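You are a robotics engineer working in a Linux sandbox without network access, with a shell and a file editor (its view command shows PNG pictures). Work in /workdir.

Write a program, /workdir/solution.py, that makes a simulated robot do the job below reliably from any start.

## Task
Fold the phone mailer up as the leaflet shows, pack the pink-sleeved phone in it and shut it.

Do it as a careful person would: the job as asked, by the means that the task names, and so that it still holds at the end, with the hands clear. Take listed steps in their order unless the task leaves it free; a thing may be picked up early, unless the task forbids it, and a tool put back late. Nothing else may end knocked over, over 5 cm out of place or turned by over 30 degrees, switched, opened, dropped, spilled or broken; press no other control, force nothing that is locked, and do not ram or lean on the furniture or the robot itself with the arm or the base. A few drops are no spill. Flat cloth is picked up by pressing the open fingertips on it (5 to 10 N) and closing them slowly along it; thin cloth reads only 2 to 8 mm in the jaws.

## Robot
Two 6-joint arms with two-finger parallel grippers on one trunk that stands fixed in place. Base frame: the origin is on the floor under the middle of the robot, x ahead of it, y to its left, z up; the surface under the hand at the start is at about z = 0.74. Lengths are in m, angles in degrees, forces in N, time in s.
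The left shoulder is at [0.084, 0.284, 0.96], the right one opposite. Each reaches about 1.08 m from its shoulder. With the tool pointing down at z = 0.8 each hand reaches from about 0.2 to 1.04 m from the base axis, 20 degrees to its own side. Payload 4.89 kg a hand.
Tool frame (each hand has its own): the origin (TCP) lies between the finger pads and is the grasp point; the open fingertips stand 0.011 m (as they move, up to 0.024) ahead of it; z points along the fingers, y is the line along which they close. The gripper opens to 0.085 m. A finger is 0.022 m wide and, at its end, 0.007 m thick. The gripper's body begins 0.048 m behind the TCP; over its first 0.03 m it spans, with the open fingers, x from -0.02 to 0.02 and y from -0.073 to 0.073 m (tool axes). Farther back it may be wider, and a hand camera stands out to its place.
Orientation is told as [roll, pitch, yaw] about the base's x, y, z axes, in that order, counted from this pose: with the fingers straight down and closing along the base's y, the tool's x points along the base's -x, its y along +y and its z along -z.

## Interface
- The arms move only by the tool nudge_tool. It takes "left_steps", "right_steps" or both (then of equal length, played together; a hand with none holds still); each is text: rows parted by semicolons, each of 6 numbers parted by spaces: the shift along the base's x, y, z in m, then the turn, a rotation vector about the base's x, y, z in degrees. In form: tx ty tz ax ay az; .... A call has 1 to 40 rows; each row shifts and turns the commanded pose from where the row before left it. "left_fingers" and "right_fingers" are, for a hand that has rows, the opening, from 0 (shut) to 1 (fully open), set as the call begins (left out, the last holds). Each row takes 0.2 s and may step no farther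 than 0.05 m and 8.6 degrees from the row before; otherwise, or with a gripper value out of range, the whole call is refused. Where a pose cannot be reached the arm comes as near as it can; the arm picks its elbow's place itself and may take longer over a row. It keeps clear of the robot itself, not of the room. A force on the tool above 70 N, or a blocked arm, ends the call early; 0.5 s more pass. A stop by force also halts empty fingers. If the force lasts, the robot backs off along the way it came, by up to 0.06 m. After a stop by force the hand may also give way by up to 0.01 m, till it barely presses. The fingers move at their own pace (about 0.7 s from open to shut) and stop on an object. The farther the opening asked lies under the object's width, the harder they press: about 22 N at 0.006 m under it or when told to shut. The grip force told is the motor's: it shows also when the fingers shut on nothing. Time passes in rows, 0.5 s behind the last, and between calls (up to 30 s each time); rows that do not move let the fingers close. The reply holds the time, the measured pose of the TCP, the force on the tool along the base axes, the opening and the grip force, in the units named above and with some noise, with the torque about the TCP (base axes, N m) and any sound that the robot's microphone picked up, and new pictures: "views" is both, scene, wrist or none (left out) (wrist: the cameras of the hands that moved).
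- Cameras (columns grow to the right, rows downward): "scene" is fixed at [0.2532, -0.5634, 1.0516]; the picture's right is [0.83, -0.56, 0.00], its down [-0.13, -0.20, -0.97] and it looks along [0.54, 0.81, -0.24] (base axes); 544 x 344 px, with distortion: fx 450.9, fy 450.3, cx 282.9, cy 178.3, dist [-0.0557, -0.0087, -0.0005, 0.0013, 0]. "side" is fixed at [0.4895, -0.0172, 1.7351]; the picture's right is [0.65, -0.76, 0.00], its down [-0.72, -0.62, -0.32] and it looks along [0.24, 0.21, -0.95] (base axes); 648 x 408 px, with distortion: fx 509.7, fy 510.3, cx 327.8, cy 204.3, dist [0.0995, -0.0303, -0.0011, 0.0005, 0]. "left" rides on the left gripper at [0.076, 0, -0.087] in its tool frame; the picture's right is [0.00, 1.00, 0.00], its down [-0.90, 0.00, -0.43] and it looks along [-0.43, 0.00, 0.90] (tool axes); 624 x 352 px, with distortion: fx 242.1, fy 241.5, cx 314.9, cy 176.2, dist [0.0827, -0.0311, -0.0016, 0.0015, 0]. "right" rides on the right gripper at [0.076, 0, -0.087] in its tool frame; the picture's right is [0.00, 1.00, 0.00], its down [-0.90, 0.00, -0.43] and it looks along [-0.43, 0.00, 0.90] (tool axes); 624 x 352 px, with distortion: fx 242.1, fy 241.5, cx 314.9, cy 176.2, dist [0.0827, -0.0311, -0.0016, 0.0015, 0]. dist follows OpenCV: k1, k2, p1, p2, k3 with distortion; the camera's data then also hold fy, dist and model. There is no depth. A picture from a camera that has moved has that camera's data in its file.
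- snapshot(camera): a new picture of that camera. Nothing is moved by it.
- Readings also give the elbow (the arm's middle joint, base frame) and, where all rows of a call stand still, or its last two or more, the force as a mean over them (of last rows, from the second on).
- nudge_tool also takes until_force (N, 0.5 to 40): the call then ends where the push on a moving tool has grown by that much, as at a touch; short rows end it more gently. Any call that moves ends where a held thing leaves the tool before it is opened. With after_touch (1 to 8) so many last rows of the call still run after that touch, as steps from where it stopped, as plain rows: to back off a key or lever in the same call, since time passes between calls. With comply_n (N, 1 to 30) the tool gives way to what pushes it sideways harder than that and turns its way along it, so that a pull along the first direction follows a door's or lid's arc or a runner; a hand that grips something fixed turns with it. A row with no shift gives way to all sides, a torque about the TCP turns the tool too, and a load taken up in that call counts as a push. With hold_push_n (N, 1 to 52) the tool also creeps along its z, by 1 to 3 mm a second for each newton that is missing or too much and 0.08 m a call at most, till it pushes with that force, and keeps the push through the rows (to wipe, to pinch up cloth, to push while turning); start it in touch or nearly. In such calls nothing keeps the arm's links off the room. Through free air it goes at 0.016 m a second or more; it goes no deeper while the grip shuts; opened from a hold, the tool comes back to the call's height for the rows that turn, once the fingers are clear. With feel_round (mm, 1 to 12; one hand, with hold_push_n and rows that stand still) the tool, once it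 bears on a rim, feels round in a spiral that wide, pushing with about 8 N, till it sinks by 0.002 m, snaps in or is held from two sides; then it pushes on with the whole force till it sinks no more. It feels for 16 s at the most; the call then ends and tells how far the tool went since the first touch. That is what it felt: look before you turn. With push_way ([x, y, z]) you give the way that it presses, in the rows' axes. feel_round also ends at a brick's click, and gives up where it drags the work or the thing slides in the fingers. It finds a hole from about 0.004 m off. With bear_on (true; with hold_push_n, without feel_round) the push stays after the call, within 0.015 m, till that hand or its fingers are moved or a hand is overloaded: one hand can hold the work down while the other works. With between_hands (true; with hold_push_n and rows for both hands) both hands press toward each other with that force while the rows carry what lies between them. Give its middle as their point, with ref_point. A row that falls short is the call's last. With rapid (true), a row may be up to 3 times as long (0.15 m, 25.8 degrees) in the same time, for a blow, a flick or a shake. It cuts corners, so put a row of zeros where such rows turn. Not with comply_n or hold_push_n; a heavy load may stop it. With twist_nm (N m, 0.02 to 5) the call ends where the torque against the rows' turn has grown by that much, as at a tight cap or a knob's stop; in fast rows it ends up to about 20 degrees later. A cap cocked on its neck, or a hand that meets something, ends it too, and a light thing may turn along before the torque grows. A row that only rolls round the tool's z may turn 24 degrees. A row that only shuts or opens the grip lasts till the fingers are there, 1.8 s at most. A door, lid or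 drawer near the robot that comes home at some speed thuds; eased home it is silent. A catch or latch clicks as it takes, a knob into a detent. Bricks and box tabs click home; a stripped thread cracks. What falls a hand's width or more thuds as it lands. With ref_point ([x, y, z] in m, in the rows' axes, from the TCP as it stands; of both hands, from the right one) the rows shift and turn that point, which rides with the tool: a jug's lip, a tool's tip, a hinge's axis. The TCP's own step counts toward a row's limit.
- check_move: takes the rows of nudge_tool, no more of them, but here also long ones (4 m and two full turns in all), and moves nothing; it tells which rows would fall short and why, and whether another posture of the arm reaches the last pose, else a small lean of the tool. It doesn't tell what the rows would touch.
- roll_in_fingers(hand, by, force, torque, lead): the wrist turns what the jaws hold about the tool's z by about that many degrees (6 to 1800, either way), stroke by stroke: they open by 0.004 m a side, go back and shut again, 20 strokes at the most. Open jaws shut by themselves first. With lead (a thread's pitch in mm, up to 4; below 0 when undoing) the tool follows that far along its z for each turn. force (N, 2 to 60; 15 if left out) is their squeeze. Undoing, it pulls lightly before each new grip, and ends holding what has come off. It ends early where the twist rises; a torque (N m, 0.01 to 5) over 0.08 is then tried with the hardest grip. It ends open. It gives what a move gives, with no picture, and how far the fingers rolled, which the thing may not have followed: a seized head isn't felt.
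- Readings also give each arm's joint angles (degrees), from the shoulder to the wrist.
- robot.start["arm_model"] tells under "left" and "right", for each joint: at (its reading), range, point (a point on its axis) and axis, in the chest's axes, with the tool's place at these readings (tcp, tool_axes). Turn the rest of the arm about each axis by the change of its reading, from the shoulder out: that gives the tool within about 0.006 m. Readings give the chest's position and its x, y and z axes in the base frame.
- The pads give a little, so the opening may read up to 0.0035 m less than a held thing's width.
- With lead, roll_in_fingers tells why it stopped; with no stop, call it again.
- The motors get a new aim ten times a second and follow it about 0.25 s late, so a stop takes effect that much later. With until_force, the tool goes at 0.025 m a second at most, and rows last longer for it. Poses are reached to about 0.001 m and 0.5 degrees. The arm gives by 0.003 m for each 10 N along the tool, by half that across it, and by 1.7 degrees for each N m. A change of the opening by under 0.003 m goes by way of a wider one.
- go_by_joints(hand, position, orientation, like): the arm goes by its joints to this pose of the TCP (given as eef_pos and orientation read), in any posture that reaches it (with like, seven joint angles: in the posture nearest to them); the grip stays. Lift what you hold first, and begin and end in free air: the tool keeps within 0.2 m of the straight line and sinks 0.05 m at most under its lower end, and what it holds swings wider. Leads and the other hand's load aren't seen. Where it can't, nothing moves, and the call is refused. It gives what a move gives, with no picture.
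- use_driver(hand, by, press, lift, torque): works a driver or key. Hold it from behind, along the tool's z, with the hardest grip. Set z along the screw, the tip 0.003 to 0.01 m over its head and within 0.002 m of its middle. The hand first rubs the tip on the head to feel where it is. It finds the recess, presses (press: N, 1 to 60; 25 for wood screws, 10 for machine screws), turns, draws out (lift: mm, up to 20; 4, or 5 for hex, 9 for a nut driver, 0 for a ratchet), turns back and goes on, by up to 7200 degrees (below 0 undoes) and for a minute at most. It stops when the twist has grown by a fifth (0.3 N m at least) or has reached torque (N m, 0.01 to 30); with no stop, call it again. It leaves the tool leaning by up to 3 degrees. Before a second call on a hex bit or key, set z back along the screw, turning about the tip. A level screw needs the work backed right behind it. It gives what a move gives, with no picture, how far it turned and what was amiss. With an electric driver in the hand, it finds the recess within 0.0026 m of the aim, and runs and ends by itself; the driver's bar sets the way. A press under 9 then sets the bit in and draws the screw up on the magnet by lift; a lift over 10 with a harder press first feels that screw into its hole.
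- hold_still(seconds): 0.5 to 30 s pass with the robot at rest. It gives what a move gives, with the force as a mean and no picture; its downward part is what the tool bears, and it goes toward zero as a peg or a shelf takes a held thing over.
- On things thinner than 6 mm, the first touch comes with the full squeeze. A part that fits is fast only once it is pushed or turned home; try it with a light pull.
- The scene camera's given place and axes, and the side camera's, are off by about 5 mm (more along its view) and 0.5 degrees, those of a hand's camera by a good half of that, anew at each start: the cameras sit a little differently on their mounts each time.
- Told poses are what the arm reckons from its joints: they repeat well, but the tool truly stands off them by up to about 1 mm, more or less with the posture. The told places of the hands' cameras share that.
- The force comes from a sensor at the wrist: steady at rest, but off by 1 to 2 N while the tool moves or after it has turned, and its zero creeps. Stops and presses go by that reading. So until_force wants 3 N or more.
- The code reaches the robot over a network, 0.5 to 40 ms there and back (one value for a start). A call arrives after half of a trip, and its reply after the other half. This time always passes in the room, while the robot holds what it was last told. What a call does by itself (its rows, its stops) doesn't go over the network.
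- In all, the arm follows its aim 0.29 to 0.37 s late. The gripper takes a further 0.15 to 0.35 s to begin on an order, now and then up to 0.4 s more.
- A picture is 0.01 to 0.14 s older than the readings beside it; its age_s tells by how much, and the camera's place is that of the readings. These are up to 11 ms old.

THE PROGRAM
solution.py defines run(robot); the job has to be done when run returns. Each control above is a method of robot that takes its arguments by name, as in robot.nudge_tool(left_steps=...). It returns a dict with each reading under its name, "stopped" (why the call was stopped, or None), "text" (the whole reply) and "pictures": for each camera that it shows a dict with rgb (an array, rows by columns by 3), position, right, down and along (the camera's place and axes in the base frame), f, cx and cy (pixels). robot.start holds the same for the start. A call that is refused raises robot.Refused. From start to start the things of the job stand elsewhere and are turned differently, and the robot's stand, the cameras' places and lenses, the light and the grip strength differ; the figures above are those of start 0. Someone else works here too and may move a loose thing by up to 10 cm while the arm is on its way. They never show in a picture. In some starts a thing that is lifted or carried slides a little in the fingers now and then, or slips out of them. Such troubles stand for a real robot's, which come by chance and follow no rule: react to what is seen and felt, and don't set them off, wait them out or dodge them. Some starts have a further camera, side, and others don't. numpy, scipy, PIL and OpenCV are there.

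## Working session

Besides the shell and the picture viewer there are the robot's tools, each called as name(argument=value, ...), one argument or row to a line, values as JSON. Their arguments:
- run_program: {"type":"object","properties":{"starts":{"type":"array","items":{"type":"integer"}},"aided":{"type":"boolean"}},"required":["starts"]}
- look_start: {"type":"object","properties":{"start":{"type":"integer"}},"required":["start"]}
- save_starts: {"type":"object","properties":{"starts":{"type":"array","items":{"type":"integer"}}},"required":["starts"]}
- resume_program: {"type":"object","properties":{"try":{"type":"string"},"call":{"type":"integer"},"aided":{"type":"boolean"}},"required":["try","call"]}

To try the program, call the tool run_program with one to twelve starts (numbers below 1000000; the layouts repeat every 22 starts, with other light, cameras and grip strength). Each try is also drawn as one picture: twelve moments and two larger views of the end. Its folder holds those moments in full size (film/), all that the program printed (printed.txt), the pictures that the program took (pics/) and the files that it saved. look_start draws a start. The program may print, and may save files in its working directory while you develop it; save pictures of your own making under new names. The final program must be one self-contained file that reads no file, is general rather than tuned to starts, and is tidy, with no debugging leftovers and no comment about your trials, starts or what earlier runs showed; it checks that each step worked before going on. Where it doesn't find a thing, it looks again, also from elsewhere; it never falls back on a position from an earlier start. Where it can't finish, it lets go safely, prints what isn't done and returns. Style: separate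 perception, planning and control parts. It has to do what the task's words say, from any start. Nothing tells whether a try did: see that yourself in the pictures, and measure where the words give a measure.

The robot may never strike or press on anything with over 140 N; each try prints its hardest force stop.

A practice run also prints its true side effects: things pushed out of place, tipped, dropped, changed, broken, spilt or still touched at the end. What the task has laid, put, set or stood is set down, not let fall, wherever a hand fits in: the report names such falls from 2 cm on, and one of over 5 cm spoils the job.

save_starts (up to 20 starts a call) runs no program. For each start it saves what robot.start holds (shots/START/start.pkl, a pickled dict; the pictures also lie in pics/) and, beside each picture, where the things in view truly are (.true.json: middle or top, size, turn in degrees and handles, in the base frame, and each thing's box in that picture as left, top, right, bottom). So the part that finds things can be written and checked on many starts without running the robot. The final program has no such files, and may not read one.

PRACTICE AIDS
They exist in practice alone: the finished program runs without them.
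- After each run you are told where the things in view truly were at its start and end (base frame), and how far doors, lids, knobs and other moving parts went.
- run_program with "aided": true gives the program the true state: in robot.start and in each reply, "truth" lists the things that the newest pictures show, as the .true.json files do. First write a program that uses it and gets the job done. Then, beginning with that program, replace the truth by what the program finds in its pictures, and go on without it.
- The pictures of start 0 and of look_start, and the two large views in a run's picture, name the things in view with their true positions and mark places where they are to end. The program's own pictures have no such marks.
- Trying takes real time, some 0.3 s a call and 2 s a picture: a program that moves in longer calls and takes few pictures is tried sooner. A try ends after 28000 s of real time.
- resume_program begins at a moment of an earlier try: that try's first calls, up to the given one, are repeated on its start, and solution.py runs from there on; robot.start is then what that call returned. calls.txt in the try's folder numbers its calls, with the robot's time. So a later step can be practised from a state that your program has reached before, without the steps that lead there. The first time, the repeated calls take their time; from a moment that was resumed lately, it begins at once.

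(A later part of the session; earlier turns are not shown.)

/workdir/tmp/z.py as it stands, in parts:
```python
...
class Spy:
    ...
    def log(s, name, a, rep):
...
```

run_program(
  starts=[22,23,24,25,26,28,33,43],
  aided=true,
)

```text
start 22: the program ran to its end; ended at 793 s after 422 calls; force stops 0; side effects: none; picture: runs/044_start22/film.png
truly, at the start (base frame, m): phone mailer middle [0.734, 0.03, 0.741], turned -112.0 degrees; pink-sleeved phone middle [0.656, 0.398, 0.75], turned -143.0 degrees; phone mailer inside top [0.737, 0.029, 0.743], turned -112.0 degrees; phone mailer right front ear middle [0.609, -0.055, 0.741], turned to -0.0 degrees (shut 90.0, open 0.0); phone mailer right inner wall middle [0.663, -0.145, 0.741], turned to 0.0 degrees (shut 90.0, open 0.0); phone mailer right wall top middle [0.674, -0.118, 0.741], turned to 0.0 degrees (shut 90.0, open 0.0); phone mailer right outer wall middle [0.685, -0.09, 0.741], turned to -0.0 degrees (shut 90.0, open 0.0); phone mailer right back ear middle [0.765, -0.118, 0.741], turned to 0.0 degrees (shut 90.0, open 0.0); phone mailer front wall middle [0.654, 0.062, 0.741], turned to 0.0 degrees (shut 90.0, open 0.0); phone mailer back wall middle [0.813, -0.002, 0.741], turned to -0.0 degrees (shut 90.0, open 0.0); phone mailer right lid wing middle [0.851, -0.137, 0.741], turned to 0.0 degrees (shut 90.0, open 0.0); phone mailer left front ear middle [0.702, 0.178, 0.741], turned to -0.0 degrees (shut 90.0, open 0.0); phone mailer lid middle [0.891, -0.033, 0.741], turned to -0.0 degrees (shut 90.0, open 0.0); phone mailer left inner wall middle [0.804, 0.206, 0.741], turned to 0.0 degrees (shut 90.0, open 0.0); phone mailer left outer wall middle [0.782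, 0.151, 0.741], turned to -0.0 degrees (shut 90.0, open 0.0); phone mailer left wall top middle [0.793, 0.179, 0.741], turned to 0.0 degrees (shut 90.0, open 0.0)
truly, at the end (base frame, m): phone mailer middle [0.653, 0.039, 0.741], turned -102.0 degrees; phone mailer front wall middle [0.595, 0.052, 0.768], turned to 88.5 degrees (shut 90.0, open 0.0); phone mailer tuck flap middle [0.6, 0.051, 0.772], turned to 84.9 degrees (shut 90.0, open 0.0); phone mailer left front ear middle [0.641, 0.144, 0.767], turned to 89.5 degrees (shut 90.0, open 0.0); phone mailer right wall top middle [0.632, -0.058, 0.795], turned to 88.2 degrees (shut 90.0, open 0.0); phone mailer left wall top middle [0.674, 0.137, 0.795], turned to 87.6 degrees (shut 90.0, open 0.0); phone mailer right outer wall middle [0.631, -0.062, 0.768], turned to 89.4 degrees (shut 90.0, open 0.0); phone mailer right inner wall middle [0.633, -0.055, 0.769], turned to 91.0 degrees (shut 90.0, open 0.0); phone mailer left lid wing middle [0.675, 0.125, 0.776], turned to 100.3 degrees (shut 90.0, open 0.0); phone mailer left inner wall middle [0.673, 0.134, 0.769], turned to 91.6 degrees (shut 90.0, open 0.0); phone mailer left outer wall middle [0.675, 0.141, 0.768], turned to 89.4 degrees (shut 90.0, open 0.0); phone mailer lid middle [0.658, 0.038, 0.795], turned to 93.8 degrees (shut 90.0, open 0.0); phone mailer back wall middle [0.712, 0.027, 0.768], turned to 86.0 degrees (shut 90.0, open 0.0)
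truly, parts that move: phone mailer right front ear turns from 90 (shut) to 0 (open) degrees: -0 at the start, -37.2 to 161.5 on the way, 89.5 at the end; phone mailer right inner wall turns from 90 (shut) to 0 (open) degrees: 0 at the start, 0 to 109.9 on the way, 91 at the end; phone mailer right wall top turns from 90 (shut) to 0 (open) degrees: 0 at the start, 0 to 98.3 on the way, 88.2 at the end; phone mailer right outer wall turns from 90 (shut) to 0 (open) degrees: -0 at the start, -0 to 90.8 on the way, 89.4 at the end; phone mailer right back ear turns from 90 (shut) to 0 (open) degrees: 0 at the start, -51.8 to 160.1 on the way, 89.5 at the end; phone mailer front wall turns from 90 (shut) to 0 (open) degrees: 0 at the start, 0 to 148.8 on the way, 88.5 at the end; phone mailer back wall turns from 90 (shut) to 0 (open) degrees: -0 at the start, -0 to 153.8 on the way, 86 at the end; phone mailer right lid wing turns from 90 (shut) to 0 (open) degrees: 0 at the start, 0 to 172 on the way, 100.3 at the end
plan r+1 (649.0 39.7 260.2)
calib [83, 62, 75, 106, 101, 107, 93, 94] z 739.8 l(1.0 0.2 -0.4 0.3 -0.3 0.2) r(-0.4 0.2 -2.6 0.6 0.0 -0.6)
2@10 within reach err(1.3 -1.1 -0.1) 
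3@71 back wall err(0.5 0.1 1.6) BW=89 LBE=-31 L=-24 RBE=-28
4@120 front wall err(1.3 -0.9 -0.2) FW=89 LFE=-19 RFE=-19
5@150 two ears err(1.0 -0.0 -0.2) BW=87 RBE=96 RFE=95
7@187 two ears err(1.4 -0.5 -0.2) LBE=96 LFE=98
   !!255 heard: click, click
8@220 side wall err(1.7 -1.0 -0.1) LBE=90 LFE=90 LIW=92 LOW=89 LWT=88
   !!305 heard: click, click
10@261 side wall err(0.6 -0.2 -0.1) RBE=90 RFE=90 RIW=91 ROW=89 RWT=88
11@311 the lid err(-0.3 -0.5 0.1) L=-21 RLW=100
13@331 the lid err(1.3 0.0 -0.4) LLW=100
14@361 tuck flap err(1.9 -0.1 -0.3) BW=84
   phone left True (652.7 398.0 739.8) (-3.3 0.0 -0.1)
   in box (-0.1 -3.2 3.0) -0.1
15@369 the phone err(1.8 -0.1 -0.4) TF=44
16@390 the lid err(0.3 0.2 -0.5) L=94 TF=85
DONE t=791

start 23: the program ran to its end; ended at 888 s after 469 calls; force stops 0; side effects: none; picture: runs/044_start23/film.png
truly, at the start (base frame, m): phone mailer middle [0.759, 0.046, 0.741], turned -129.0 degrees; pink-sleeved phone middle [0.74, 0.314, 0.75], turned 128.0 degrees; phone mailer inside top [0.762, 0.044, 0.743], turned -129.0 degrees; phone mailer right inner wall middle [0.64, -0.101, 0.741], turned to 0.0 degrees (shut 90.0, open 0.0); phone mailer right wall top middle [0.659, -0.078, 0.741], turned to 0.0 degrees (shut 90.0, open 0.0); phone mailer right outer wall middle [0.677, -0.055, 0.741], turned to -0.0 degrees (shut 90.0, open 0.0); phone mailer right front ear middle [0.615, 0.002, 0.741], turned to -0.0 degrees (shut 90.0, open 0.0); phone mailer right back ear middle [0.745, -0.105, 0.741], turned to 0.0 degrees (shut 90.0, open 0.0); phone mailer left front ear middle [0.773, 0.197, 0.741], turned to -0.0 degrees (shut 90.0, open 0.0); phone mailer front wall middle [0.693, 0.1, 0.741], turned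 to 0.0 degrees (shut 90.0, open 0.0); phone mailer right lid wing middle [0.822, -0.148, 0.741], turned to 0.0 degrees (shut 90.0, open 0.0); phone mailer back wall middle [0.826, -0.008, 0.741], turned to -0.0 degrees (shut 90.0, open 0.0); phone mailer left outer wall middle [0.841, 0.147, 0.741], turned to -0.0 degrees (shut 90.0, open 0.0); phone mailer left wall top middle [0.86, 0.17, 0.741], turned to 0.0 degrees (shut 90.0, open 0.0)
truly, at the end (base frame, m): phone mailer middle [0.686, -0.051, 0.741], turned -94.0 degrees; pink-sleeved phone middle [0.683, -0.053, 0.753], turned 176.0 degrees; phone mailer inside top [0.69, -0.051, 0.743], turned -94.0 degrees; phone mailer tuck flap middle [0.629, -0.047, 0.857], turned to 47.0 degrees (shut 90.0, open 0.0); phone mailer right lid wing middle [0.679, -0.139, 0.814], turned to 100.4 degrees (shut 90.0, open 0.0); phone mailer right wall top middle [0.679, -0.151, 0.795], turned to 88.3 degrees (shut 90.0, open 0.0); phone mailer front wall middle [0.628, -0.047, 0.768], turned to 91.4 degrees (shut 90.0, open 0.0); phone mailer right outer wall middle [0.679, -0.154, 0.768], turned to 89.5 degrees (shut 90.0, open 0.0); phone mailer lid middle [0.697, -0.052, 0.828], turned to 52.6 degrees (shut 90.0, open 0.0); phone mailer left lid wing middle [0.691, 0.037, 0.814], turned to 100.4 degrees (shut 90.0, open 0.0); phone mailer left wall top middle [0.693, 0.049, 0.795], turned to 86.6 degrees (shut 90.0, open 0.0); phone mailer left outer wall middle [0.693, 0.052, 0.768], turned to 89.5 degrees (shut 90.0, open 0.0); phone mailer left inner wall middle [0.693, 0.045, 0.769], turned to 92.6 degrees (shut 90.0, open 0.0); phone mailer back wall middle [0.744, -0.055, 0.768], turned to 91.4 degrees (shut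 90.0, open 0.0)
truly, parts that move: phone mailer right inner wall turns from 90 (shut) to 0 (open) degrees: 0 at the start, 0 to 108.5 on the way, 91 at the end; phone mailer right wall top turns from 90 (shut) to 0 (open) degrees: 0 at the start, -1 to 99 on the way, 88.3 at the end; phone mailer right outer wall turns from 90 (shut) to 0 (open) degrees: -0 at the start, -0.1 to 90.8 on the way, 89.5 at the end; phone mailer right front ear turns from 90 (shut) to 0 (open) degrees: -0 at the start, -34 to 161 on the way, 90 at the end; phone mailer right back ear turns from 90 (shut) to 0 (open) degrees: 0 at the start, -51.1 to 163.1 on the way, 90 at the end; phone mailer left front ear turns from 90 (shut) to 0 (open) degrees: -0 at the start, -34 to 162.7 on the way, 89.5 at the end; phone mailer front wall turns from 90 (shut) to 0 (open) degrees: 0 at the start, -1.3 to 148.1 on the way, 91.4 at the end; phone mailer right lid wing turns from 90 (shut) to 0 (open) degrees: 0 at the start, 0 to 172 on the way, 100.4 at the end
plan r+1 (676.5 -49.6 269.7)
calib [99, 86, 85, 100, 79, 103, 90, 108] z 739.9 l(-0.9 -1.6 -2.7 0.2 0.0 -0.2) r(0.7 -2.6 4.2 0.0 -0.3 -0.1)
2@10 within reach err(-0.2 -0.9 0.0) 
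3@70 back wall err(-1.9 0.1 1.1) BW=89 LBE=-30 L=-22 RBE=-28
4@118 front wall err(-0.4 -0.7 -0.3) FW=88 LFE=-17 RFE=-17
5@148 two ears err(-1.2 -0.1 -0.3) RBE=97 RFE=96
7@186 two ears err(0.3 -0.1 0.2) BW=86 LBE=96 LFE=97
   !!244 heard: click, click
8@219 side wall err(0.3 -0.1 0.2) LBE=90 LFE=90 LIW=93 LOW=90 LWT=86
   !!307 heard: click, click
10@258 side wall err(-1.4 0.1 -0.3) RBE=90 RFE=90 RIW=92 ROW=89 RWT=88
11@310 the lid err(-1.4 0.1 -0.3) RLW=101
13@330 the lid err(-0.0 -0.4 -0.4) LLW=101 L=-19
14@361 tuck flap err(0.5 -0.3 -0.6) BW=84
   phone left True (741.1 317.6 739.9) (1.1 3.6 0.3)
   in box (-0.9 -1.5 3.0) -0.4
15@369 the phone err(0.2 -0.1 -0.3) TF=44
TROUBLE in step 16 @390 shut the lid call 464 : the lid does not stay shut err(-0.6 0.4 -0.1) BW=91 FW=91 L=53 TF=47

start 24: the program ran to its end; ended at 788 s after 405 calls; force stops 0; side effects: none; picture: runs/044_start24/film.png
truly, at the start (base frame, m): phone mailer middle [0.763, -0.014, 0.741], turned -110.0 degrees; pink-sleeved phone middle [0.815, 0.348, 0.75], turned 106.0 degrees; phone mailer inside top [0.767, -0.015, 0.743], turned -110.0 degrees; phone mailer right front ear middle [0.642, -0.104, 0.741], turned to -0.0 degrees (shut 90.0, open 0.0); phone mailer right inner wall middle [0.699, -0.192, 0.741], turned to 0.0 degrees (shut 90.0, open 0.0); phone mailer left front ear middle [0.727, 0.133, 0.741], turned to -0.0 degrees (shut 90.0, open 0.0); phone mailer right wall top middle [0.709, -0.164, 0.741], turned to 0.0 degrees (shut 90.0, open 0.0); phone mailer left inner wall middle [0.828, 0.164, 0.741], turned to 0.0 degrees (shut 90.0, open 0.0); phone mailer right outer wall middle [0.719, -0.136, 0.741], turned to -0.0 degrees (shut 90.0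, open 0.0); phone mailer left wall top middle [0.818, 0.136, 0.741], turned to 0.0 degrees (shut 90.0, open 0.0); phone mailer left outer wall middle [0.807, 0.108, 0.741], turned to -0.0 degrees (shut 90.0, open 0.0); phone mailer front wall middle [0.683, 0.015, 0.741], turned to 0.0 degrees (shut 90.0, open 0.0); phone mailer right back ear middle [0.8, -0.161, 0.741], turned to 0.0 degrees (shut 90.0, open 0.0)
truly, at the end (base frame, m): phone mailer middle [0.682, -0.028, 0.741], turned -95.0 degrees; phone mailer right wall top middle [0.673, -0.127, 0.795], turned to 87.7 degrees (shut 90.0, open 0.0); phone mailer right outer wall middle [0.673, -0.131, 0.768], turned to 89.4 degrees (shut 90.0, open 0.0); phone mailer right inner wall middle [0.673, -0.124, 0.769], turned to 91.5 degrees (shut 90.0, open 0.0); phone mailer front wall middle [0.623, -0.022, 0.768], turned to 89.0 degrees (shut 90.0, open 0.0); phone mailer tuck flap middle [0.629, -0.023, 0.771], turned to 83.0 degrees (shut 90.0, open 0.0); phone mailer left front ear middle [0.658, 0.075, 0.767], turned to 89.5 degrees (shut 90.0, open 0.0); phone mailer left wall top middle [0.692, 0.072, 0.795], turned to 88.3 degrees (shut 90.0, open 0.0); phone mailer lid middle [0.689, -0.028, 0.794], turned to 95.6 degrees (shut 90.0, open 0.0); phone mailer left outer wall middle [0.692, 0.076, 0.768], turned to 89.4 degrees (shut 90.0, open 0.0); phone mailer left inner wall middle [0.691, 0.068, 0.769], turned to 91.0 degrees (shut 90.0, open 0.0); phone mailer left lid wing middle [0.696, 0.06, 0.775], turned to 100.4 degrees (shut 90.0, open 0.0)
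truly, parts that move: phone mailer right front ear turns from 90 (shut) to 0 (open) degrees: -0 at the start, -41.5 to 160.8 on the way, 89.5 at the end; phone mailer right inner wall turns from 90 (shut) to 0 (open) degrees: 0 at the start, 0 to 109.8 on the way, 91.5 at the end; phone mailer left front ear turns from 90 (shut) to 0 (open) degrees: -0 at the start, -41.5 to 162 on the way, 89.5 at the end; phone mailer right wall top turns from 90 (shut) to 0 (open) degrees: 0 at the start, -0.8 to 98.2 on the way, 87.7 at the end; phone mailer left inner wall turns from 90 (shut) to 0 (open) degrees: 0 at the start, 0 to 101.3 on the way, 91 at the end; phone mailer right outer wall turns from 90 (shut) to 0 (open) degrees: -0 at the start, -0.1 to 90.8 on the way, 89.4 at the end; phone mailer left wall top turns from 90 (shut) to 0 (open) degrees: 0 at the start, -0.1 to 98.2 on the way, 88.3 at the end; phone mailer left outer wall turns from 90 (shut) to 0 (open) degrees: -0 at the start, -0.1 to 90.9 on the way, 89.4 at the end
plan r+1 (672.8 -34.0 269.4)
calib [96, 76, 76, 92, 96, 89, 93, 109] z 740.0 l(-1.2 -3.2 -0.8 0.4 -0.2 0.5) r(2.6 -0.0 0.0 0.4 -0.1 0.2)
2@11 within reach err(0.9 -0.0 0.1) 
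3@72 back wall err(0.0 1.0 1.7) BW=88 LBE=-30 L=-24 RBE=-28
4@105 front wall err(0.6 0.2 0.1) FW=90 LFE=-22 RFE=-22
5@135 two ears err(0.2 1.1 0.5) RBE=96 RFE=96
7@173 two ears err(1.1 0.3 0.1) BW=86 LBE=97 LFE=96
   !!236 heard: click, click
8@206 side wall err(2.6 -0.6 0.1) LBE=90 LFE=90 LIW=91 LOW=89 LWT=88
   !!291 heard: click, click
10@245 side wall err(-0.3 0.4 0.1) RBE=90 RFE=90 RIW=92 ROW=90 RWT=88
11@294 the lid err(-0.8 1.1 0.6) L=-20 RLW=101
13@314 the lid err(0.2 -0.1 -0.2) LLW=101 L=-23
14@345 tuck flap err(0.2 -0.3 -0.1) BW=84 L=-20
   phone left True (817.8 347.9 740.0) (2.8 -0.1 0.7)
   in box (-0.2 -1.8 3.0) 0.6
15@353 the phone err(0.2 -0.0 -0.2) TF=45
16@374 the lid err(-0.1 1.5 0.2) L=96 TF=83
DONE t=786

start 25: the program ran to its end; ended at 847 s after 449 calls; force stops 0; side effects: none; picture: runs/044_start25/film.png
truly, at the start (base frame, m): phone mailer middle [0.745, -0.055, 0.741], turned -77.0 degrees; pink-sleeved phone middle [0.694, 0.408, 0.75], turned 115.0 degrees; phone mailer inside top [0.749, -0.054, 0.743], turned -77.0 degrees; phone mailer right front ear middle [0.691, -0.197, 0.741], turned to -0.0 degrees (shut 90.0, open 0.0); phone mailer right inner wall middle [0.788, -0.239, 0.741], turned to 0.0 degrees (shut 90.0, open 0.0); phone mailer right wall top middle [0.781, -0.211, 0.741], turned to 0.0 degrees (shut 90.0, open 0.0); phone mailer right outer wall middle [0.774, -0.182, 0.741], turned to -0.0 degrees (shut 90.0, open 0.0); phone mailer front wall middle [0.662, -0.074, 0.741], turned to 0.0 degrees (shut 90.0, open 0.0); phone mailer right back ear middle [0.855, -0.159, 0.741], turned to 0.0 degrees (shut 90.0, open 0.0); phone mailer left inner wall middle [0.703, 0.129, 0.741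], turned to 0.0 degrees (shut 90.0, open 0.0); phone mailer left front ear middle [0.635, 0.049, 0.741], turned to -0.0 degrees (shut 90.0, open 0.0); phone mailer left wall top middle [0.709, 0.101, 0.741], turned to 0.0 degrees (shut 90.0, open 0.0); phone mailer left outer wall middle [0.716, 0.072, 0.741], turned to -0.0 degrees (shut 90.0, open 0.0); phone mailer back wall middle [0.829, -0.036, 0.741], turned to -0.0 degrees (shut 90.0, open 0.0); phone mailer right lid wing middle [0.937, -0.125, 0.741], turned to 0.0 degrees (shut 90.0, open 0.0)
truly, at the end (base frame, m): phone mailer middle [0.659, -0.084, 0.741], turned -78.0 degrees; pink-sleeved phone middle [0.658, -0.087, 0.753], turned -168.0 degrees; phone mailer inside top [0.663, -0.084, 0.743], turned -78.0 degrees; phone mailer tuck flap middle [0.62, -0.093, 0.88], turned to 54.6 degrees (shut 90.0, open 0.0); phone mailer front wall middle [0.598, -0.097, 0.768], turned to 84.3 degrees (shut 90.0, open 0.0); phone mailer right lid wing middle [0.682, -0.17, 0.827], turned to 100.4 degrees (shut 90.0, open 0.0); phone mailer right front ear middle [0.644, -0.19, 0.769], turned to 89.7 degrees (shut 90.0, open 0.0); phone mailer right wall top middle [0.679, -0.183, 0.795], turned to 89.2 degrees (shut 90.0, open 0.0); phone mailer lid middle [0.679, -0.08, 0.838], turned to 38.9 degrees (shut 90.0, open 0.0); phone mailer right inner wall middle [0.678, -0.179, 0.769], turned to 90.0 degrees (shut 90.0, open 0.0); phone mailer right outer wall middle [0.68, -0.186, 0.768], turned to 89.5 degrees (shut 90.0, open 0.0); phone mailer left lid wing middle [0.645, 0.003, 0.827], turned to 100.3 degrees (shut 90.0, open 0.0); phone mailer left wall top middle [0.638, 0.014, 0.795], turned to 87.3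 degrees (shut 90.0, open 0.0); phone mailer left outer wall middle [0.637, 0.017, 0.768], turned to 89.5 degrees (shut 90.0, open 0.0); phone mailer left inner wall middle [0.639, 0.01, 0.769], turned to 91.9 degrees (shut 90.0, open 0.0); phone mailer left back ear middle [0.67, 0.02, 0.766], turned to 89.5 degrees (shut 90.0, open 0.0)
truly, parts that move: phone mailer right front ear turns from 90 (shut) to 0 (open) degrees: -0 at the start, -37.7 to 161.7 on the way, 89.7 at the end; phone mailer right inner wall turns from 90 (shut) to 0 (open) degrees: 0 at the start, 0 to 106.9 on the way, 90 at the end; phone mailer right wall top turns from 90 (shut) to 0 (open) degrees: 0 at the start, 0 to 99.3 on the way, 89.2 at the end; phone mailer right outer wall turns from 90 (shut) to 0 (open) degrees: -0 at the start, -0 to 90.9 on the way, 89.5 at the end; phone mailer front wall turns from 90 (shut) to 0 (open) degrees: 0 at the start, 0 to 148.9 on the way, 84.3 at the end; phone mailer right back ear turns from 90 (shut) to 0 (open) degrees: 0 at the start, -52.6 to 162.8 on the way, 89.5 at the end; phone mailer left inner wall turns from 90 (shut) to 0 (open) degrees: 0 at the start, 0 to 108.1 on the way, 91.9 at the end; phone mailer left front ear turns from 90 (shut) to 0 (open) degrees: -0 at the start, -37.7 to 160.9 on the way, 89.5 at the end
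plan l-1 (653.1 -85.4 280.3)
calib [104, 106, 101, 112, 88, 65, 65, 75] z 739.6 r(-0.1 -1.0 0.3 0.5 -0.3 0.1) l(-1.3 -1.2 -2.3 0.2 -0.5 0.8)
2@11 within reach err(0.8 0.1 0.4) 
3@74 back wall err(1.3 1.8 -0.9) BW=88 LBE=-28 L=-23 RBE=-29
4@151 front wall err(-0.4 -0.2 0.4) FW=89 LFE=-20 RFE=-20
5@180 two ears err(-0.3 0.0 0.3) BW=86 LBE=96 LFE=96
7@218 two ears err(0.3 0.4 0.1) RBE=97 RFE=96
   !!276 heard: click, click
8@251 side wall err(-0.1 0.1 -0.0) RBE=90 RFE=90 RIW=90 ROW=89 RWT=89
   !!330 heard: click, click
10@288 side wall err(0.7 0.4 0.4) LBE=90 LFE=90 LIW=92 LOW=90 LWT=87
11@336 the lid err(1.2 0.6 0.3) LLW=100 L=-21
13@356 the lid err(-0.7 0.3 -0.3) L=-23 RLW=101
14@387 tuck flap err(-0.8 -0.3 -0.4) BW=84 L=-19
   phone left True (696.6 409.3 739.6) (2.6 1.3 -0.1)
   in box (1.2 0.5 3.0) -0.0
15@395 the phone err(-0.8 0.1 -0.3) TF=44
16@417 the lid err(-0.7 0.6 0.2) BW=91 FW=84 L=39 TF=55
DONE t=844

start 26: the program ran to its end; ended at 844 s after 411 calls; force stops 1, the hardest at 74 N; side effects: none; picture: runs/044_start26/film.png
truly, at the start (base frame, m): phone mailer middle [0.607, 0.386, 0.741], turned -50.0 degrees; pink-sleeved phone middle [0.325, 0.658, 0.75], turned -106.0 degrees; phone mailer inside top [0.61, 0.388, 0.743], turned -50.0 degrees; phone mailer right front ear middle [0.625, 0.235, 0.741], turned to -0.0 degrees (shut 90.0, open 0.0); phone mailer right inner wall middle [0.73, 0.242, 0.741], turned to 0.0 degrees (shut 90.0, open 0.0); phone mailer right wall top middle [0.711, 0.264, 0.741], turned to 0.0 degrees (shut 90.0, open 0.0); phone mailer right outer wall middle [0.692, 0.287, 0.741], turned to -0.0 degrees (shut 90.0, open 0.0); phone mailer front wall middle [0.542, 0.33, 0.741],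 turned to 0.0 degrees (shut 90.0, open 0.0)
truly, at the end (base frame, m): phone mailer middle [0.626, 0.371, 0.741], turned 46.0 degrees; pink-sleeved phone middle [0.628, 0.371, 0.753], turned -44.0 degrees; phone mailer inside top [0.623, 0.374, 0.743], turned 46.0 degrees; phone mailer left lid wing middle [0.561, 0.311, 0.828], turned to 100.4 degrees (shut 90.0, open 0.0); phone mailer lid middle [0.611, 0.386, 0.838], turned to 38.9 degrees (shut 90.0, open 0.0); phone mailer tuck flap middle [0.654, 0.344, 0.881], turned to 53.4 degrees (shut 90.0, open 0.0); phone mailer left wall top middle [0.557, 0.299, 0.795], turned to 89.4 degrees (shut 90.0, open 0.0); phone mailer left back ear middle [0.533, 0.322, 0.766], turned to 89.5 degrees (shut 90.0, open 0.0); phone mailer back wall middle [0.584, 0.412, 0.768], turned to 91.1 degrees (shut 90.0, open 0.0); phone mailer left inner wall middle [0.559, 0.302, 0.769], turned to 89.8 degrees (shut 90.0, open 0.0); phone mailer left outer wall middle [0.554, 0.297, 0.768], turned to 89.5 degrees (shut 90.0, open 0.0); phone mailer left front ear middle [0.582, 0.275, 0.769], turned to 89.8 degrees (shut 90.0, open 0.0); phone mailer right lid wing middle [0.683, 0.439, 0.828], turned to 100.9 degrees (shut 90.0, open 0.0); phone mailer right wall top middle [0.695, 0.444, 0.795], turned to 89.0 degrees (shut 90.0, open 0.0); phone mailer front wall middle [0.67, 0.329, 0.768], turned to 84.4 degrees (shut 90.0, open 0.0); phone mailer right inner wall middle [0.693, 0.441, 0.769], turned to 90.2 degrees (shut 90.0, open 0.0)
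truly, parts that move: phone mailer right front ear turns from 90 (shut) to 0 (open) degrees: -0 at the start, -33.5 to 158.9 on the way, 89.5 at the end; phone mailer right inner wall turns from 90 (shut) to 0 (open) degrees: 0 at the start, 0 to 103.8 on the way, 90.2 at the end; phone mailer right wall top turns from 90 (shut) to 0 (open) degrees: 0 at the start, 0 to 98.7 on the way, 89 at the end; phone mailer right outer wall turns from 90 (shut) to 0 (open) degrees: -0 at the start, -0 to 90.8 on the way, 89.4 at the end; phone mailer front wall turns from 90 (shut) to 0 (open) degrees: 0 at the start, 0 to 148 on the way, 84.4 at the end; phone mailer left outer wall turns from 90 (shut) to 0 (open) degrees: -0 at the start, -0 to 90.7 on the way, 89.5 at the end; phone mailer left wall top turns from 90 (shut) to 0 (open) degrees: 0 at the start, 0 to 99 on the way, 89.4 at the end; phone mailer left back ear turns from 90 (shut) to 0 (open) degrees: 0 at the start, -52.8 to 161.6 on the way, 89.5 at the end
plan l-1 (671.3 308.5 275.3) l+1 (610.9 354.1 65.3) l-1 (596.9 339.9 295.3) l+1 (625.0 368.3 45.3)
calib [81, 76, 91, 111] z 740.2 l(0.2 0.2 -4.6 0.3 -0.3 -0.2)
2@10 within reach err(0.1 -0.8 0.1) 
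3@50 back wall err(1.5 0.8 -1.4) BW=89 LBE=-29 L=-23 RBE=-31
4@83 front wall err(-0.3 -0.4 0.5) FW=88 LFE=-17 RFE=-17
5@113 two ears err(0.2 -0.1 0.0) BW=87 LBE=96 LFE=97
7@162 two ears err(-1.4 2.4 0.1) BW=89 RBE=100 RFE=95
   !!226 heard: click, click
8@195 side wall err(-1.8 2.7 0.0) RBE=90 RFE=90 RIW=90 ROW=90 RWT=89
   !!287 heard: click, click
10@246 side wall err(0.2 -0.1 -0.1) LBE=90 LFE=90 LIW=90 LOW=90 LWT=90
11@294 the lid err(0.6 -0.3 0.2) LLW=101
13@325 the lid err(-2.5 1.6 -0.6) L=-21 RLW=101
14@356 tuck flap err(-3.1 1.1 -0.6) BW=84 L=-19
   phone left True (320.8 657.7 740.2) (-4.2 -0.3 0.5)
   in box (-0.8 -1.5 3.0) -0.4
15@364 the phone err(-3.2 1.3 -0.6) TF=45
   !!405 stopped in row 5 (left hand): the force on the tool passed its limit at 74 N (the readings
TROUBLE in step 16 @386 shut the lid call 405 : stopped in row 5 (left hand): the force on the tool passed its limit at 74 N (the readings are from after the stop); the commanded pose is now the measured one err(-5.0 5.5 0.8) BW=91 FW=84 L=71 TF=97

start 28: the program ran to its end; ended at 686 s after 341 calls; force stops 0; side effects: none; picture: runs/044_start28/film.png
truly, at the start (base frame, m): phone mailer middle [0.436, -0.632, 0.741], turned -109.0 degrees; pink-sleeved phone middle [0.694, -0.31, 0.75], turned -59.0 degrees; phone mailer inside top [0.439, -0.633, 0.743], turned -109.0 degrees; phone mailer left outer wall middle [0.478, -0.509, 0.741], turned to -0.0 degrees (shut 90.0, open 0.0); phone mailer back wall middle [0.517, -0.66, 0.741], turned to -0.0 degrees (shut 90.0, open 0.0); phone mailer left back ear middle [0.556, -0.54, 0.741], turned to 0.0 degrees (shut 90.0, open 0.0); phone mailer left wall top middle [0.488, -0.481, 0.741], turned to 0.0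 degrees (shut 90.0, open 0.0); phone mailer front wall middle [0.355, -0.604, 0.741], turned to 0.0 degrees (shut 90.0, open 0.0); phone mailer left front ear middle [0.397, -0.485, 0.741], turned to -0.0 degrees (shut 90.0, open 0.0); phone mailer left inner wall middle [0.497, -0.453, 0.741], turned to 0.0 degrees (shut 90.0, open 0.0); phone mailer lid middle [0.596, -0.687, 0.741], turned to -0.0 degrees (shut 90.0, open 0.0); phone mailer left lid wing middle [0.634, -0.582, 0.741], turned to 0.0 degrees (shut 90.0, open 0.0); phone mailer right outer wall middle [0.393, -0.755, 0.741], turned to -0.0 degrees (shut 90.0, open 0.0); phone mailer right back ear middle [0.474, -0.778, 0.741], turned to 0.0 degrees (shut 90.0, open 0.0); phone mailer right front ear middle [0.315, -0.723, 0.741], turned to -0.0 degrees (shut 90.0, open 0.0); phone mailer right wall top middle [0.383, -0.783, 0.741], turned to 0.0 degrees (shut 90.0, open 0.0)
truly, at the end (base frame, m): phone mailer middle [0.559, -0.423, 0.741], turned -84.0 degrees; pink-sleeved phone middle [0.3, -0.884, 0.75], turned -135.0 degrees; phone mailer inside top [0.563, -0.422, 0.743], turned -84.0 degrees; phone mailer front wall middle [0.499, -0.429, 0.768], turned to 88.2 degrees (shut 90.0, open 0.0); phone mailer tuck flap middle [0.687, -0.41, 0.915], turned to -0.0 degrees (shut 90.0, open 0.0); phone mailer lid middle [0.648, -0.414, 0.845], turned to -26.2 degrees (shut 90.0, open 0.0); phone mailer left front ear middle [0.515, -0.329, 0.768], turned to 95.5 degrees (shut 90.0, open 0.0); phone mailer right inner wall middle [0.57, -0.539, 0.8], turned to 69.2 degrees (shut 90.0, open 0.0); phone mailer left lid wing middle [0.638, -0.303, 0.846], turned to -0.9 degrees (shut 90.0, open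 0.0); phone mailer right front ear middle [0.535, -0.525, 0.768], turned to 91.3 degrees (shut 90.0, open 0.0); phone mailer right lid wing middle [0.66, -0.525, 0.846], turned to 0.2 degrees (shut 90.0, open 0.0); phone mailer left back ear middle [0.584, -0.322, 0.768], turned to 95.6 degrees (shut 90.0, open 0.0); phone mailer right wall top middle [0.572, -0.561, 0.784], turned to 34.7 degrees (shut 90.0, open 0.0); phone mailer back wall middle [0.619, -0.417, 0.768], turned to 86.9 degrees (shut 90.0, open 0.0); phone mailer right back ear middle [0.603, -0.517, 0.768], turned to 94.2 degrees (shut 90.0, open 0.0); phone mailer right outer wall middle [0.57, -0.543, 0.761], turned to 48.0 degrees (shut 90.0, open 0.0)
truly, parts that move: phone mailer left outer wall turns from 90 (shut) to 0 (open) degrees: -0 at the start, -0 to 0.9 on the way, 0.5 at the end; phone mailer back wall turns from 90 (shut) to 0 (open) degrees: -0 at the start, -0 to 153.4 on the way, 86.9 at the end; phone mailer left back ear turns from 90 (shut) to 0 (open) degrees: 0 at the start, -51.8 to 160.8 on the way, 95.6 at the end; phone mailer left wall top turns from 90 (shut) to 0 (open) degrees: 0 at the start, 0 to 1.1 on the way, 0.5 at the end; phone mailer front wall turns from 90 (shut) to 0 (open) degrees: 0 at the start, 0 to 149.3 on the way, 88.2 at the end; phone mailer left front ear turns from 90 (shut) to 0 (open) degrees: -0 at the start, -39.2 to 160.4 on the way, 95.5 at the end; phone mailer left inner wall turns from 90 (shut) to 0 (open) degrees: 0 at the start, 0 to 0 on the way, -0 at the end; phone mailer lid turns from 90 (shut) to 0 (open) degrees: -0 at the start, -49.3 to 40.7 on the way, -26.2 at the end
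plan r-1 (497.1 -464.8 125.5) r+1 (556.8 -418.3 275.5) r-1 (574.4 -400.5 115.5) r+1 (644.4 -329.2 265.5)
   phone right True (692.1 -312.9 740.0) (-1.9 -2.9 -0.0)
calib [70, 68, 80, 65] z 740.0 r(1.4 -0.6 2.7 -0.1 0.0 -0.1)
2@29 within reach err(-0.5 -0.0 0.0) 
3@113 back wall err(0.9 1.9 -1.6) BW=88 LBE=-28 L=-27 RBE=-30
4@146 front wall err(-0.4 -0.7 0.0) FW=89 LFE=-20 RFE=-20
5@177 two ears err(0.6 -0.1 -0.2) BW=85 LBE=96 LFE=96
7@226 two ears err(-0.8 2.4 -0.4) BW=86 RBE=98 RFE=95
TROUBLE in step 8 @259 roll and lock a side wall call 335 : the side wall's tabs did not click into their slots err(-2.1 2.1 -0.3) RBE=94 RFE=91 RIW=69 ROW=48 RWT=35

start 33: the program ran to its end; ended at 543 s after 253 calls; force stops 0; side effects: none; picture: runs/044_start33/film.png
truly, at the start (base frame, m): phone mailer middle [0.566, -0.563, 0.741], turned -151.0 degrees; pink-sleeved phone middle [0.682, -0.351, 0.75], turned 13.0 degrees; phone mailer inside top [0.568, -0.566, 0.743], turned -151.0 degrees; phone mailer right front ear middle [0.416, -0.549, 0.741], turned to -0.0 degrees (shut 90.0, open 0.0); phone mailer front wall middle [0.526, -0.488, 0.741], turned to 0.0 degrees (shut 90.0, open 0.0); phone mailer right outer wall middle [0.452, -0.625, 0.741], turned to -0.0 degrees (shut 90.0, open 0.0); phone mailer right wall top middle [0.426, -0.639, 0.741], turned to 0.0 degrees (shut 90.0, open 0.0); phone mailer right inner wall middle [0.4, -0.654, 0.741], turned to 0.0 degrees (shut 90.0, open 0.0); phone mailer right back ear middle [0.496, -0.697, 0.741], turned to 0.0 degrees (shut 90.0, open 0.0); phone mailer left front ear middle [0.637, -0.429, 0.741], turned to -0.0 degrees (shut 90.0, open 0.0); phone mailer back wall middle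 [0.607, -0.638, 0.741], turned to -0.0 degrees (shut 90.0, open 0.0); phone mailer left outer wall middle [0.681, -0.501, 0.741], turned to -0.0 degrees (shut 90.0, open 0.0); phone mailer left wall top middle [0.707, -0.486, 0.741], turned to 0.0 degrees (shut 90.0, open 0.0)
truly, at the end (base frame, m): phone mailer middle [0.564, -0.439, 0.741], turned 132.0 degrees; pink-sleeved phone middle [0.32, -0.755, 0.75], turned 44.0 degrees; phone mailer inside top [0.561, -0.442, 0.743], turned 132.0 degrees; phone mailer tuck flap middle [0.486, -0.508, 0.882], turned to -54.8 degrees (shut 90.0, open 0.0); phone mailer right lid wing middle [0.412, -0.427, 0.812], turned to -19.9 degrees (shut 90.0, open 0.0); phone mailer lid middle [0.49, -0.505, 0.809], turned to 88.6 degrees (shut 90.0, open 0.0); phone mailer left lid wing middle [0.55, -0.593, 0.813], turned to -43.6 degrees (shut 90.0, open 0.0); phone mailer right back ear middle [0.418, -0.4, 0.747], turned to -0.0 degrees (shut 90.0, open 0.0); phone mailer back wall middle [0.501, -0.495, 0.747], turned to 12.4 degrees (shut 90.0, open 0.0); phone mailer right outer wall middle [0.478, -0.342, 0.741], turned to -0.1 degrees (shut 90.0, open 0.0); phone mailer front wall middle [0.61, -0.399, 0.768], turned to 86.2 degrees (shut 90.0, open 0.0); phone mailer right front ear middle [0.538, -0.299, 0.766], turned to -28.5 degrees (shut 90.0, open 0.0); phone mailer right wall top middle [0.458, -0.319, 0.741], turned to -0.0 degrees (shut 90.0, open 0.0); phone mailer right inner wall middle [0.439, -0.297, 0.741], turned to -0.0 degrees (shut 90.0, open 0.0); phone mailer left front ear middle [0.655, -0.488, 0.768], turned to 96.3 degrees (shut 90.0, open 0.0); phone mailer left back ear middle [0.585, -0.589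, 0.747], turned to -0.9 degrees (shut 90.0, open 0.0)
truly, parts that move: phone mailer right front ear turns from 90 (shut) to 0 (open) degrees: -0 at the start, -52.5 to -0 on the way, -28.5 at the end; phone mailer front wall turns from 90 (shut) to 0 (open) degrees: 0 at the start, -0.3 to 152.8 on the way, 86.2 at the end; phone mailer right outer wall turns from 90 (shut) to 0 (open) degrees: -0 at the start, -0.2 to -0 on the way, -0.1 at the end; phone mailer right wall top turns from 90 (shut) to 0 (open) degrees: 0 at the start, 0 to 0 on the way, -0 at the end; phone mailer right inner wall turns from 90 (shut) to 0 (open) degrees: 0 at the start, 0 to 0 on the way, -0 at the end; phone mailer right back ear turns from 90 (shut) to 0 (open) degrees: 0 at the start, 0 to 0 on the way, -0 at the end; phone mailer left front ear turns from 90 (shut) to 0 (open) degrees: -0 at the start, -52.5 to 161.3 on the way, 96.3 at the end; phone mailer back wall turns from 90 (shut) to 0 (open) degrees: -0 at the start, -0 to 52.2 on the way, 12.4 at the end
plan r-1 (558.6 -438.4 125.0) r+1 (636.4 -374.8 285.0) r-1 (654.1 -357.1 125.0) r+1 (661.2 -364.2 265.0)
   phone right False (677.2 -355.5 740.0) (-4.8 -4.5 -0.2)
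   phone right True (665.8 -359.2 740.0) (-3.2 -4.2 -0.3)
   track58 r 40 [16] False err(9.7 -55.4 -28.2)
   track58 r 128 [20] False err(9.7 -55.4 -28.2)
   track70 r 40 [16] False err(18.9 -45.2 -20.2)
calib [72, 64, 91, 72] z 739.4 r(-0.5 3.0 -4.6 -0.1 0.0 0.0)
2@34 within reach err(0.6 -0.1 0.0) 
3@99 back wall err(1.3 0.1 -0.7) BW=22 LLW=-24 L=142 RLW=-23 TF=-56
4@147 front wall err(0.5 2.3 0.8) BW=18 FW=91 LFE=-29 LLW=-21 L=91 RFE=-29 RLW=-20 TF=-52
   ear not felt 1 err(-1.4 0.5 -2.4) BW=25 FW=84 LFE=96 LLW=-44 L=94 TF=-61
   ear not felt 1 err(1.7 5.0 -4.6) BW=13 FW=89 L=89 TF=-55
   ear not felt -1 err(1.7 5.0 -4.6) 
   ear not felt 1 err(2.6 5.9 -6.2) FW=86
   ear not felt -1 err(2.6 5.9 -6.2) 
TROUBLE in step 5 @177 fold in two ears call 247 : an ear did not stay folded err(2.6 5.9 -6.2)

start 43: the program ran to its end; ended at 954 s after 467 calls; force stops 0; side effects: none; picture: runs/044_start43/film.png
truly, at the start (base frame, m): phone mailer middle [0.767, -0.242, 0.741], turned -170.0 degrees; pink-sleeved phone middle [0.956, -0.02, 0.75], turned 170.0 degrees; phone mailer inside top [0.768, -0.246, 0.743], turned -170.0 degrees; phone mailer right back ear middle [0.657, -0.346, 0.741], turned to 0.0 degrees (shut 90.0, open 0.0); phone mailer right inner wall middle [0.581, -0.274, 0.741], turned to 0.0 degrees (shut 90.0, open 0.0); phone mailer right lid wing middle [0.686, -0.43, 0.741], turned to 0.0 degrees (shut 90.0, open 0.0); phone mailer right wall top middle [0.61, -0.269, 0.741], turned to 0.0 degrees (shut 90.0, open 0.0); phone mailer right outer wall middle [0.639, -0.264, 0.741], turned to -0.0 degrees (shut 90.0, open 0.0); phone mailer right front ear middle [0.629, -0.18, 0.741], turned to -0.0 degrees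 (shut 90.0, open 0.0); phone mailer back wall middle [0.782, -0.327, 0.741], turned to -0.0 degrees (shut 90.0, open 0.0); phone mailer lid middle [0.796, -0.409, 0.741], turned to -0.0 degrees (shut 90.0, open 0.0); phone mailer tuck flap middle [0.809, -0.488, 0.741], turned to -0.0 degrees (shut 90.0, open 0.0); phone mailer front wall middle [0.753, -0.158, 0.741], turned to 0.0 degrees (shut 90.0, open 0.0)
truly, at the end (base frame, m): phone mailer middle [0.619, -0.387, 0.741], turned 130.0 degrees; pink-sleeved phone middle [0.625, -0.379, 0.753], turned -136.0 degrees; phone mailer inside top [0.616, -0.389, 0.743], turned 130.0 degrees; phone mailer tuck flap middle [0.526, -0.464, 0.913], turned to 45.5 degrees (shut 90.0, open 0.0); phone mailer right lid wing middle [0.501, -0.37, 0.854], turned to 100.4 degrees (shut 90.0, open 0.0); phone mailer lid middle [0.546, -0.447, 0.843], turned to -27.1 degrees (shut 90.0, open 0.0); phone mailer left lid wing middle [0.615, -0.506, 0.854], turned to 97.1 degrees (shut 90.0, open 0.0); phone mailer right wall top middle [0.555, -0.31, 0.795], turned to 89.9 degrees (shut 90.0, open 0.0); phone mailer right back ear middle [0.528, -0.332, 0.769], turned to 89.6 degrees (shut 90.0, open 0.0); phone mailer back wall middle [0.572, -0.426, 0.768], turned to 84.6 degrees (shut 90.0, open 0.0); phone mailer right inner wall middle [0.557, -0.312, 0.768], turned to 89.3 degrees (shut 90.0, open 0.0); phone mailer right outer wall middle [0.553, -0.307, 0.768], turned to 89.5 degrees (shut 90.0, open 0.0); phone mailer right front ear middle [0.581, -0.288, 0.767], turned to 89.5 degrees (shut 90.0, open 0.0); phone mailer left wall top middle [0.683, -0.464, 0.795], turned to 88.2 degrees (shut 90.0, open 0.0); phone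 mailer front wall middle [0.665, -0.349, 0.768], turned to 89.2 degrees (shut 90.0, open 0.0); phone mailer left back ear middle [0.656, -0.486, 0.769], turned to 89.5 degrees (shut 90.0, open 0.0)
truly, parts that move: phone mailer right back ear turns from 90 (shut) to 0 (open) degrees: 0 at the start, -51.7 to 163.8 on the way, 89.6 at the end; phone mailer right inner wall turns from 90 (shut) to 0 (open) degrees: 0 at the start, 0 to 103.6 on the way, 89.3 at the end; phone mailer right lid wing turns from 90 (shut) to 0 (open) degrees: 0 at the start, 0 to 172 on the way, 100.4 at the end; phone mailer right wall top turns from 90 (shut) to 0 (open) degrees: 0 at the start, 0 to 99.3 on the way, 89.9 at the end; phone mailer right outer wall turns from 90 (shut) to 0 (open) degrees: -0 at the start, -0 to 90.8 on the way, 89.5 at the end; phone mailer right front ear turns from 90 (shut) to 0 (open) degrees: -0 at the start, -31.8 to 161.2 on the way, 89.5 at the end; phone mailer back wall turns from 90 (shut) to 0 (open) degrees: -0 at the start, -0 to 153.8 on the way, 84.6 at the end; phone mailer lid turns from 90 (shut) to 0 (open) degrees: -0 at the start, -48.4 to 42.8 on the way, -27.1 at the end
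plan r+1 (684.6 -269.9 255.1) r-1 (603.4 -365.4 115.1) r+1 (589.2 -351.3 245.1) r-1 (617.5 -379.5 135.1)
calib [95, 110, 106, 106] z 739.9 r(1.5 -0.1 -4.9 0.2 0.1 0.3)
2@10 within reach err(-0.4 -0.8 0.3) 
3@51 back wall err(-0.9 0.0 1.3) BW=89 LBE=-31 L=-25 RBE=-28
4@85 front wall err(0.6 -2.0 0.1) FW=88 LFE=-16 RFE=-16
5@115 two ears err(-0.7 1.1 -0.3) RBE=98 RFE=95
7@164 two ears err(0.9 1.8 0.7) BW=87 LBE=97 LFE=94
   !!233 heard: click, click
8@197 side wall err(-2.8 1.8 -0.0) LBE=90 LFE=90 LIW=91 LOW=89 LWT=88
   !!292 heard: click, click
10@250 side wall err(-0.6 -0.6 0.1) RBE=90 RFE=90 RIW=90 ROW=89 RWT=90
11@299 the lid err(-0.5 -0.3 0.1) RLW=101
13@330 the lid err(1.5 1.4 0.5) LLW=100 L=-23
14@361 tuck flap err(1.9 1.4 0.6) BW=85
   phone right True (953.9 -15.6 739.9) (-2.1 4.4 -0.3)
   in box (-1.1 -5.8 3.0) -1.6
15@369 the phone err(5.6 -2.2 5.7) LLW=97 L=-27 TF=45
TROUBLE in step 16 @390 shut the lid call 462 : the lid does not stay shut err(1.3 1.2 0.5)
```

```bash
cd /workdir; cat > dev/lg.sh <<'E'
#!/bin/bash
# lg.sh RUN STEP [from to] : the log of one step
awk -v s="# $2 " 'index($0,"#")==1{p=(index($0,s)==1);next} p' /workdir/runs/$1*/log.txt | awk -v a=${3:-0} -v b=${4:-9999} '$1>=a && $1<=b' | sed 's/\.[0-9] / /g; s/\.[0-9])/)/g' | sed 's/ H(.*)//' 
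E
chmod +x dev/lg.sh; for r in 33 28 22 23 24 25 26 43; do echo "== $r"; awk -v s="# 3 " 'index($0,"#")==1{p=(index($0,s)==1);next} p' runs/044_start$r/log.txt | grep -E " (L|BW)=" | head -10 | awk '{o="";for(i=1;i<=NF;i++) if($i~/^(L|BW|.LW)=/) o=o" "$i; printf "%s |",o}'; echo; done; grep -A22 -m1 " L=" runs/044_start33/log.txt | sed 's/ H([^)]*)//' | head -14; grep -B3 -A9 -m1 " L=" runs/044_start24/log.txt | sed 's/ H([^)]*)//'
```

```text
== 33
 LLW=2 BW=5 L=29 | BW=-0 L=6 | LLW=4 BW=2 L=25 | LLW=6 BW=9 L=37 | BW=19 L=45 | BW=32 L=48 | BW=46 L=51 | LLW=-1 L=137 BW=8 RLW=-2 | LLW=-10 L=141 BW=52 RLW=-10 | LLW=-14 L=143 RLW=-14 |
== 28
 LLW=3 BW=2 L=34 | LLW=1 BW=-0 L=8 | LLW=3 BW=4 L=23 | LLW=6 BW=13 L=33 | BW=25 L=37 | BW=38 L=40 | BW=53 | BW=101 LLW=1 L=20 | BW=143 L=-34 | BW=149 L=-43 |
== 22
 RLW=4 BW=3 L=33 | RLW=1 BW=-0 L=8 | RLW=4 BW=4 L=24 | RLW=6 BW=13 L=34 | RLW=8 BW=25 L=38 | BW=39 | BW=55 | BW=104 RLW=1 L=19 | BW=142 L=-30 | BW=148 L=-39 |
== 23
 RLW=3 BW=4 L=32 | RLW=1 BW=-0 L=7 | RLW=4 BW=4 L=24 | RLW=6 BW=13 L=34 | BW=22 L=42 | BW=35 L=45 | BW=50 | BW=104 RLW=1 L=24 | BW=142 L=-32 | BW=148 L=-40 |
== 24
 RLW=3 BW=4 L=32 | RLW=1 BW=-0 L=7 | RLW=3 BW=4 L=24 | RLW=6 BW=13 L=33 | BW=23 L=40 | BW=37 L=42 | BW=53 | BW=103 RLW=1 L=22 | BW=142 L=-32 | BW=148 L=-40 |
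== 25
 LLW=3 BW=4 L=30 | LLW=1 BW=-0 L=6 | LLW=3 BW=5 L=21 | LLW=7 BW=13 L=32 | BW=22 L=40 | BW=36 L=43 | BW=50 L=45 | BW=101 LLW=1 L=22 | BW=141 L=-30 | BW=146 L=-38 |
== 26
 LLW=3 BW=4 L=31 | BW=-0 L=7 | BW=3 L=24 | LLW=6 BW=12 L=34 | BW=22 L=42 | BW=35 L=45 | BW=51 | BW=103 LLW=1 L=24 | BW=142 L=-32 | BW=148 L=-41 |
== 43
 RLW=2 BW=4 L=32 | BW=-0 L=7 | BW=4 L=24 | RLW=6 BW=13 L=34 | BW=23 L=40 | BW=37 L=43 | BW=52 | BW=102 RLW=1 L=21 | BW=142 L=-31 | BW=148 L=-40 |
132 n r(-117.4 204.3 62.9) F(-5.7 9.2 3.8) o0 LLW=2 BW=5 L=29
133 n r(-117.7 207.1 66.8) F(-1.6 -1.8 -0.7) o0 BW=-0 L=6
134 n r(-110.2 230.1 5.8) F(-2.3 -1.8 0.1) o0
135 n r(-111.7 212.5 43.1) F(-3.8 10.2 2.9) o0 LLW=4 BW=2 L=25
136 n r(-111.6 190.4 78.3) F(-4.2 4.3 1.7) o0 LLW=6 BW=9 L=37
137 n r(-111.0 162.7 104.9) F(-3.0 0.1 -1.3) o0 BW=19 L=45
138 n r(-110.6 129.4 124.6) F(-3.0 0.5 -0.2) o0 BW=32 L=48
139 n r(-110.9 92.6 134.9) F(-2.2 0.5 0.7) o0 BW=46 L=51
140 n r(-53.8 61.5 49.2) F(-10.9 2.7 15.8) o0 LLW=-1 L=137 TF=-18 BW=8 RLW=-2
141 n r(-53.3 28.8 35.6) F(-2.6 10.0 37.5) o0 TF=-91 LLW=-10 L=141 BW=52 RLW=-10
142 n r(-53.3 25.4 33.5) F(-1.2 12.7 50.9) o0 LLW=-14 L=143 RLW=-14
143 n r(-54.7 23.2 29.8) F(-5.1 13.6 56.2) o4 TF=-93 LLW=-18 RLW=-18
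144 h r(-54.3 20.5 24.2) F(-3.8 4.9 41.5) o5 TF=-96 LLW=-39 L=148 RLW=-38
145 n r(-50.3 78.8 32.0) F(-2.2 -4.2 3.6) o0 LLW=-26 TF=-54 L=143 BW=19 RLW=-26
88 n r(119.0 229.7 1.7) F(1.0 -0.5 0.1) o0
89 n r(116.4 223.5 2.2) F(1.6 8.3 -0.3) o0
90 n r(116.5 223.5 2.3) F(2.2 11.0 -0.1) o0
91 n r(116.9 203.1 64.9) F(5.1 8.4 4.6) o0 RLW=3 BW=4 L=32
92 n r(118.5 208.0 67.1) F(0.1 -2.0 0.7) o0 RLW=1 BW=-0 L=7
93 n r(109.8 230.6 6.3) F(0.8 -2.3 1.4) o0
94 n r(110.7 212.1 43.5) F(2.0 5.1 3.0) o0 RLW=3 BW=4 L=24
95 n r(110.8 190.4 78.4) F(2.3 2.0 1.5) o0 RLW=6 BW=13 L=33
96 n r(110.4 162.6 104.8) F(2.4 0.3 0.9) o0 BW=23 L=40
97 n r(110.1 129.5 124.7) F(0.8 0.0 1.1) o0 BW=37 L=42
98 n r(110.3 92.8 135.0) F(2.1 -0.3 1.6) o0 BW=53
99 n r(49.8 61.5 43.5) F(1.8 1.5 4.3) o0 BW=103 RLW=1 L=22
100 n r(50.9 33.7 28.5) F(1.5 17.7 11.5) o0 RBE=-14 BW=142 L=-32 LBE=-14
```

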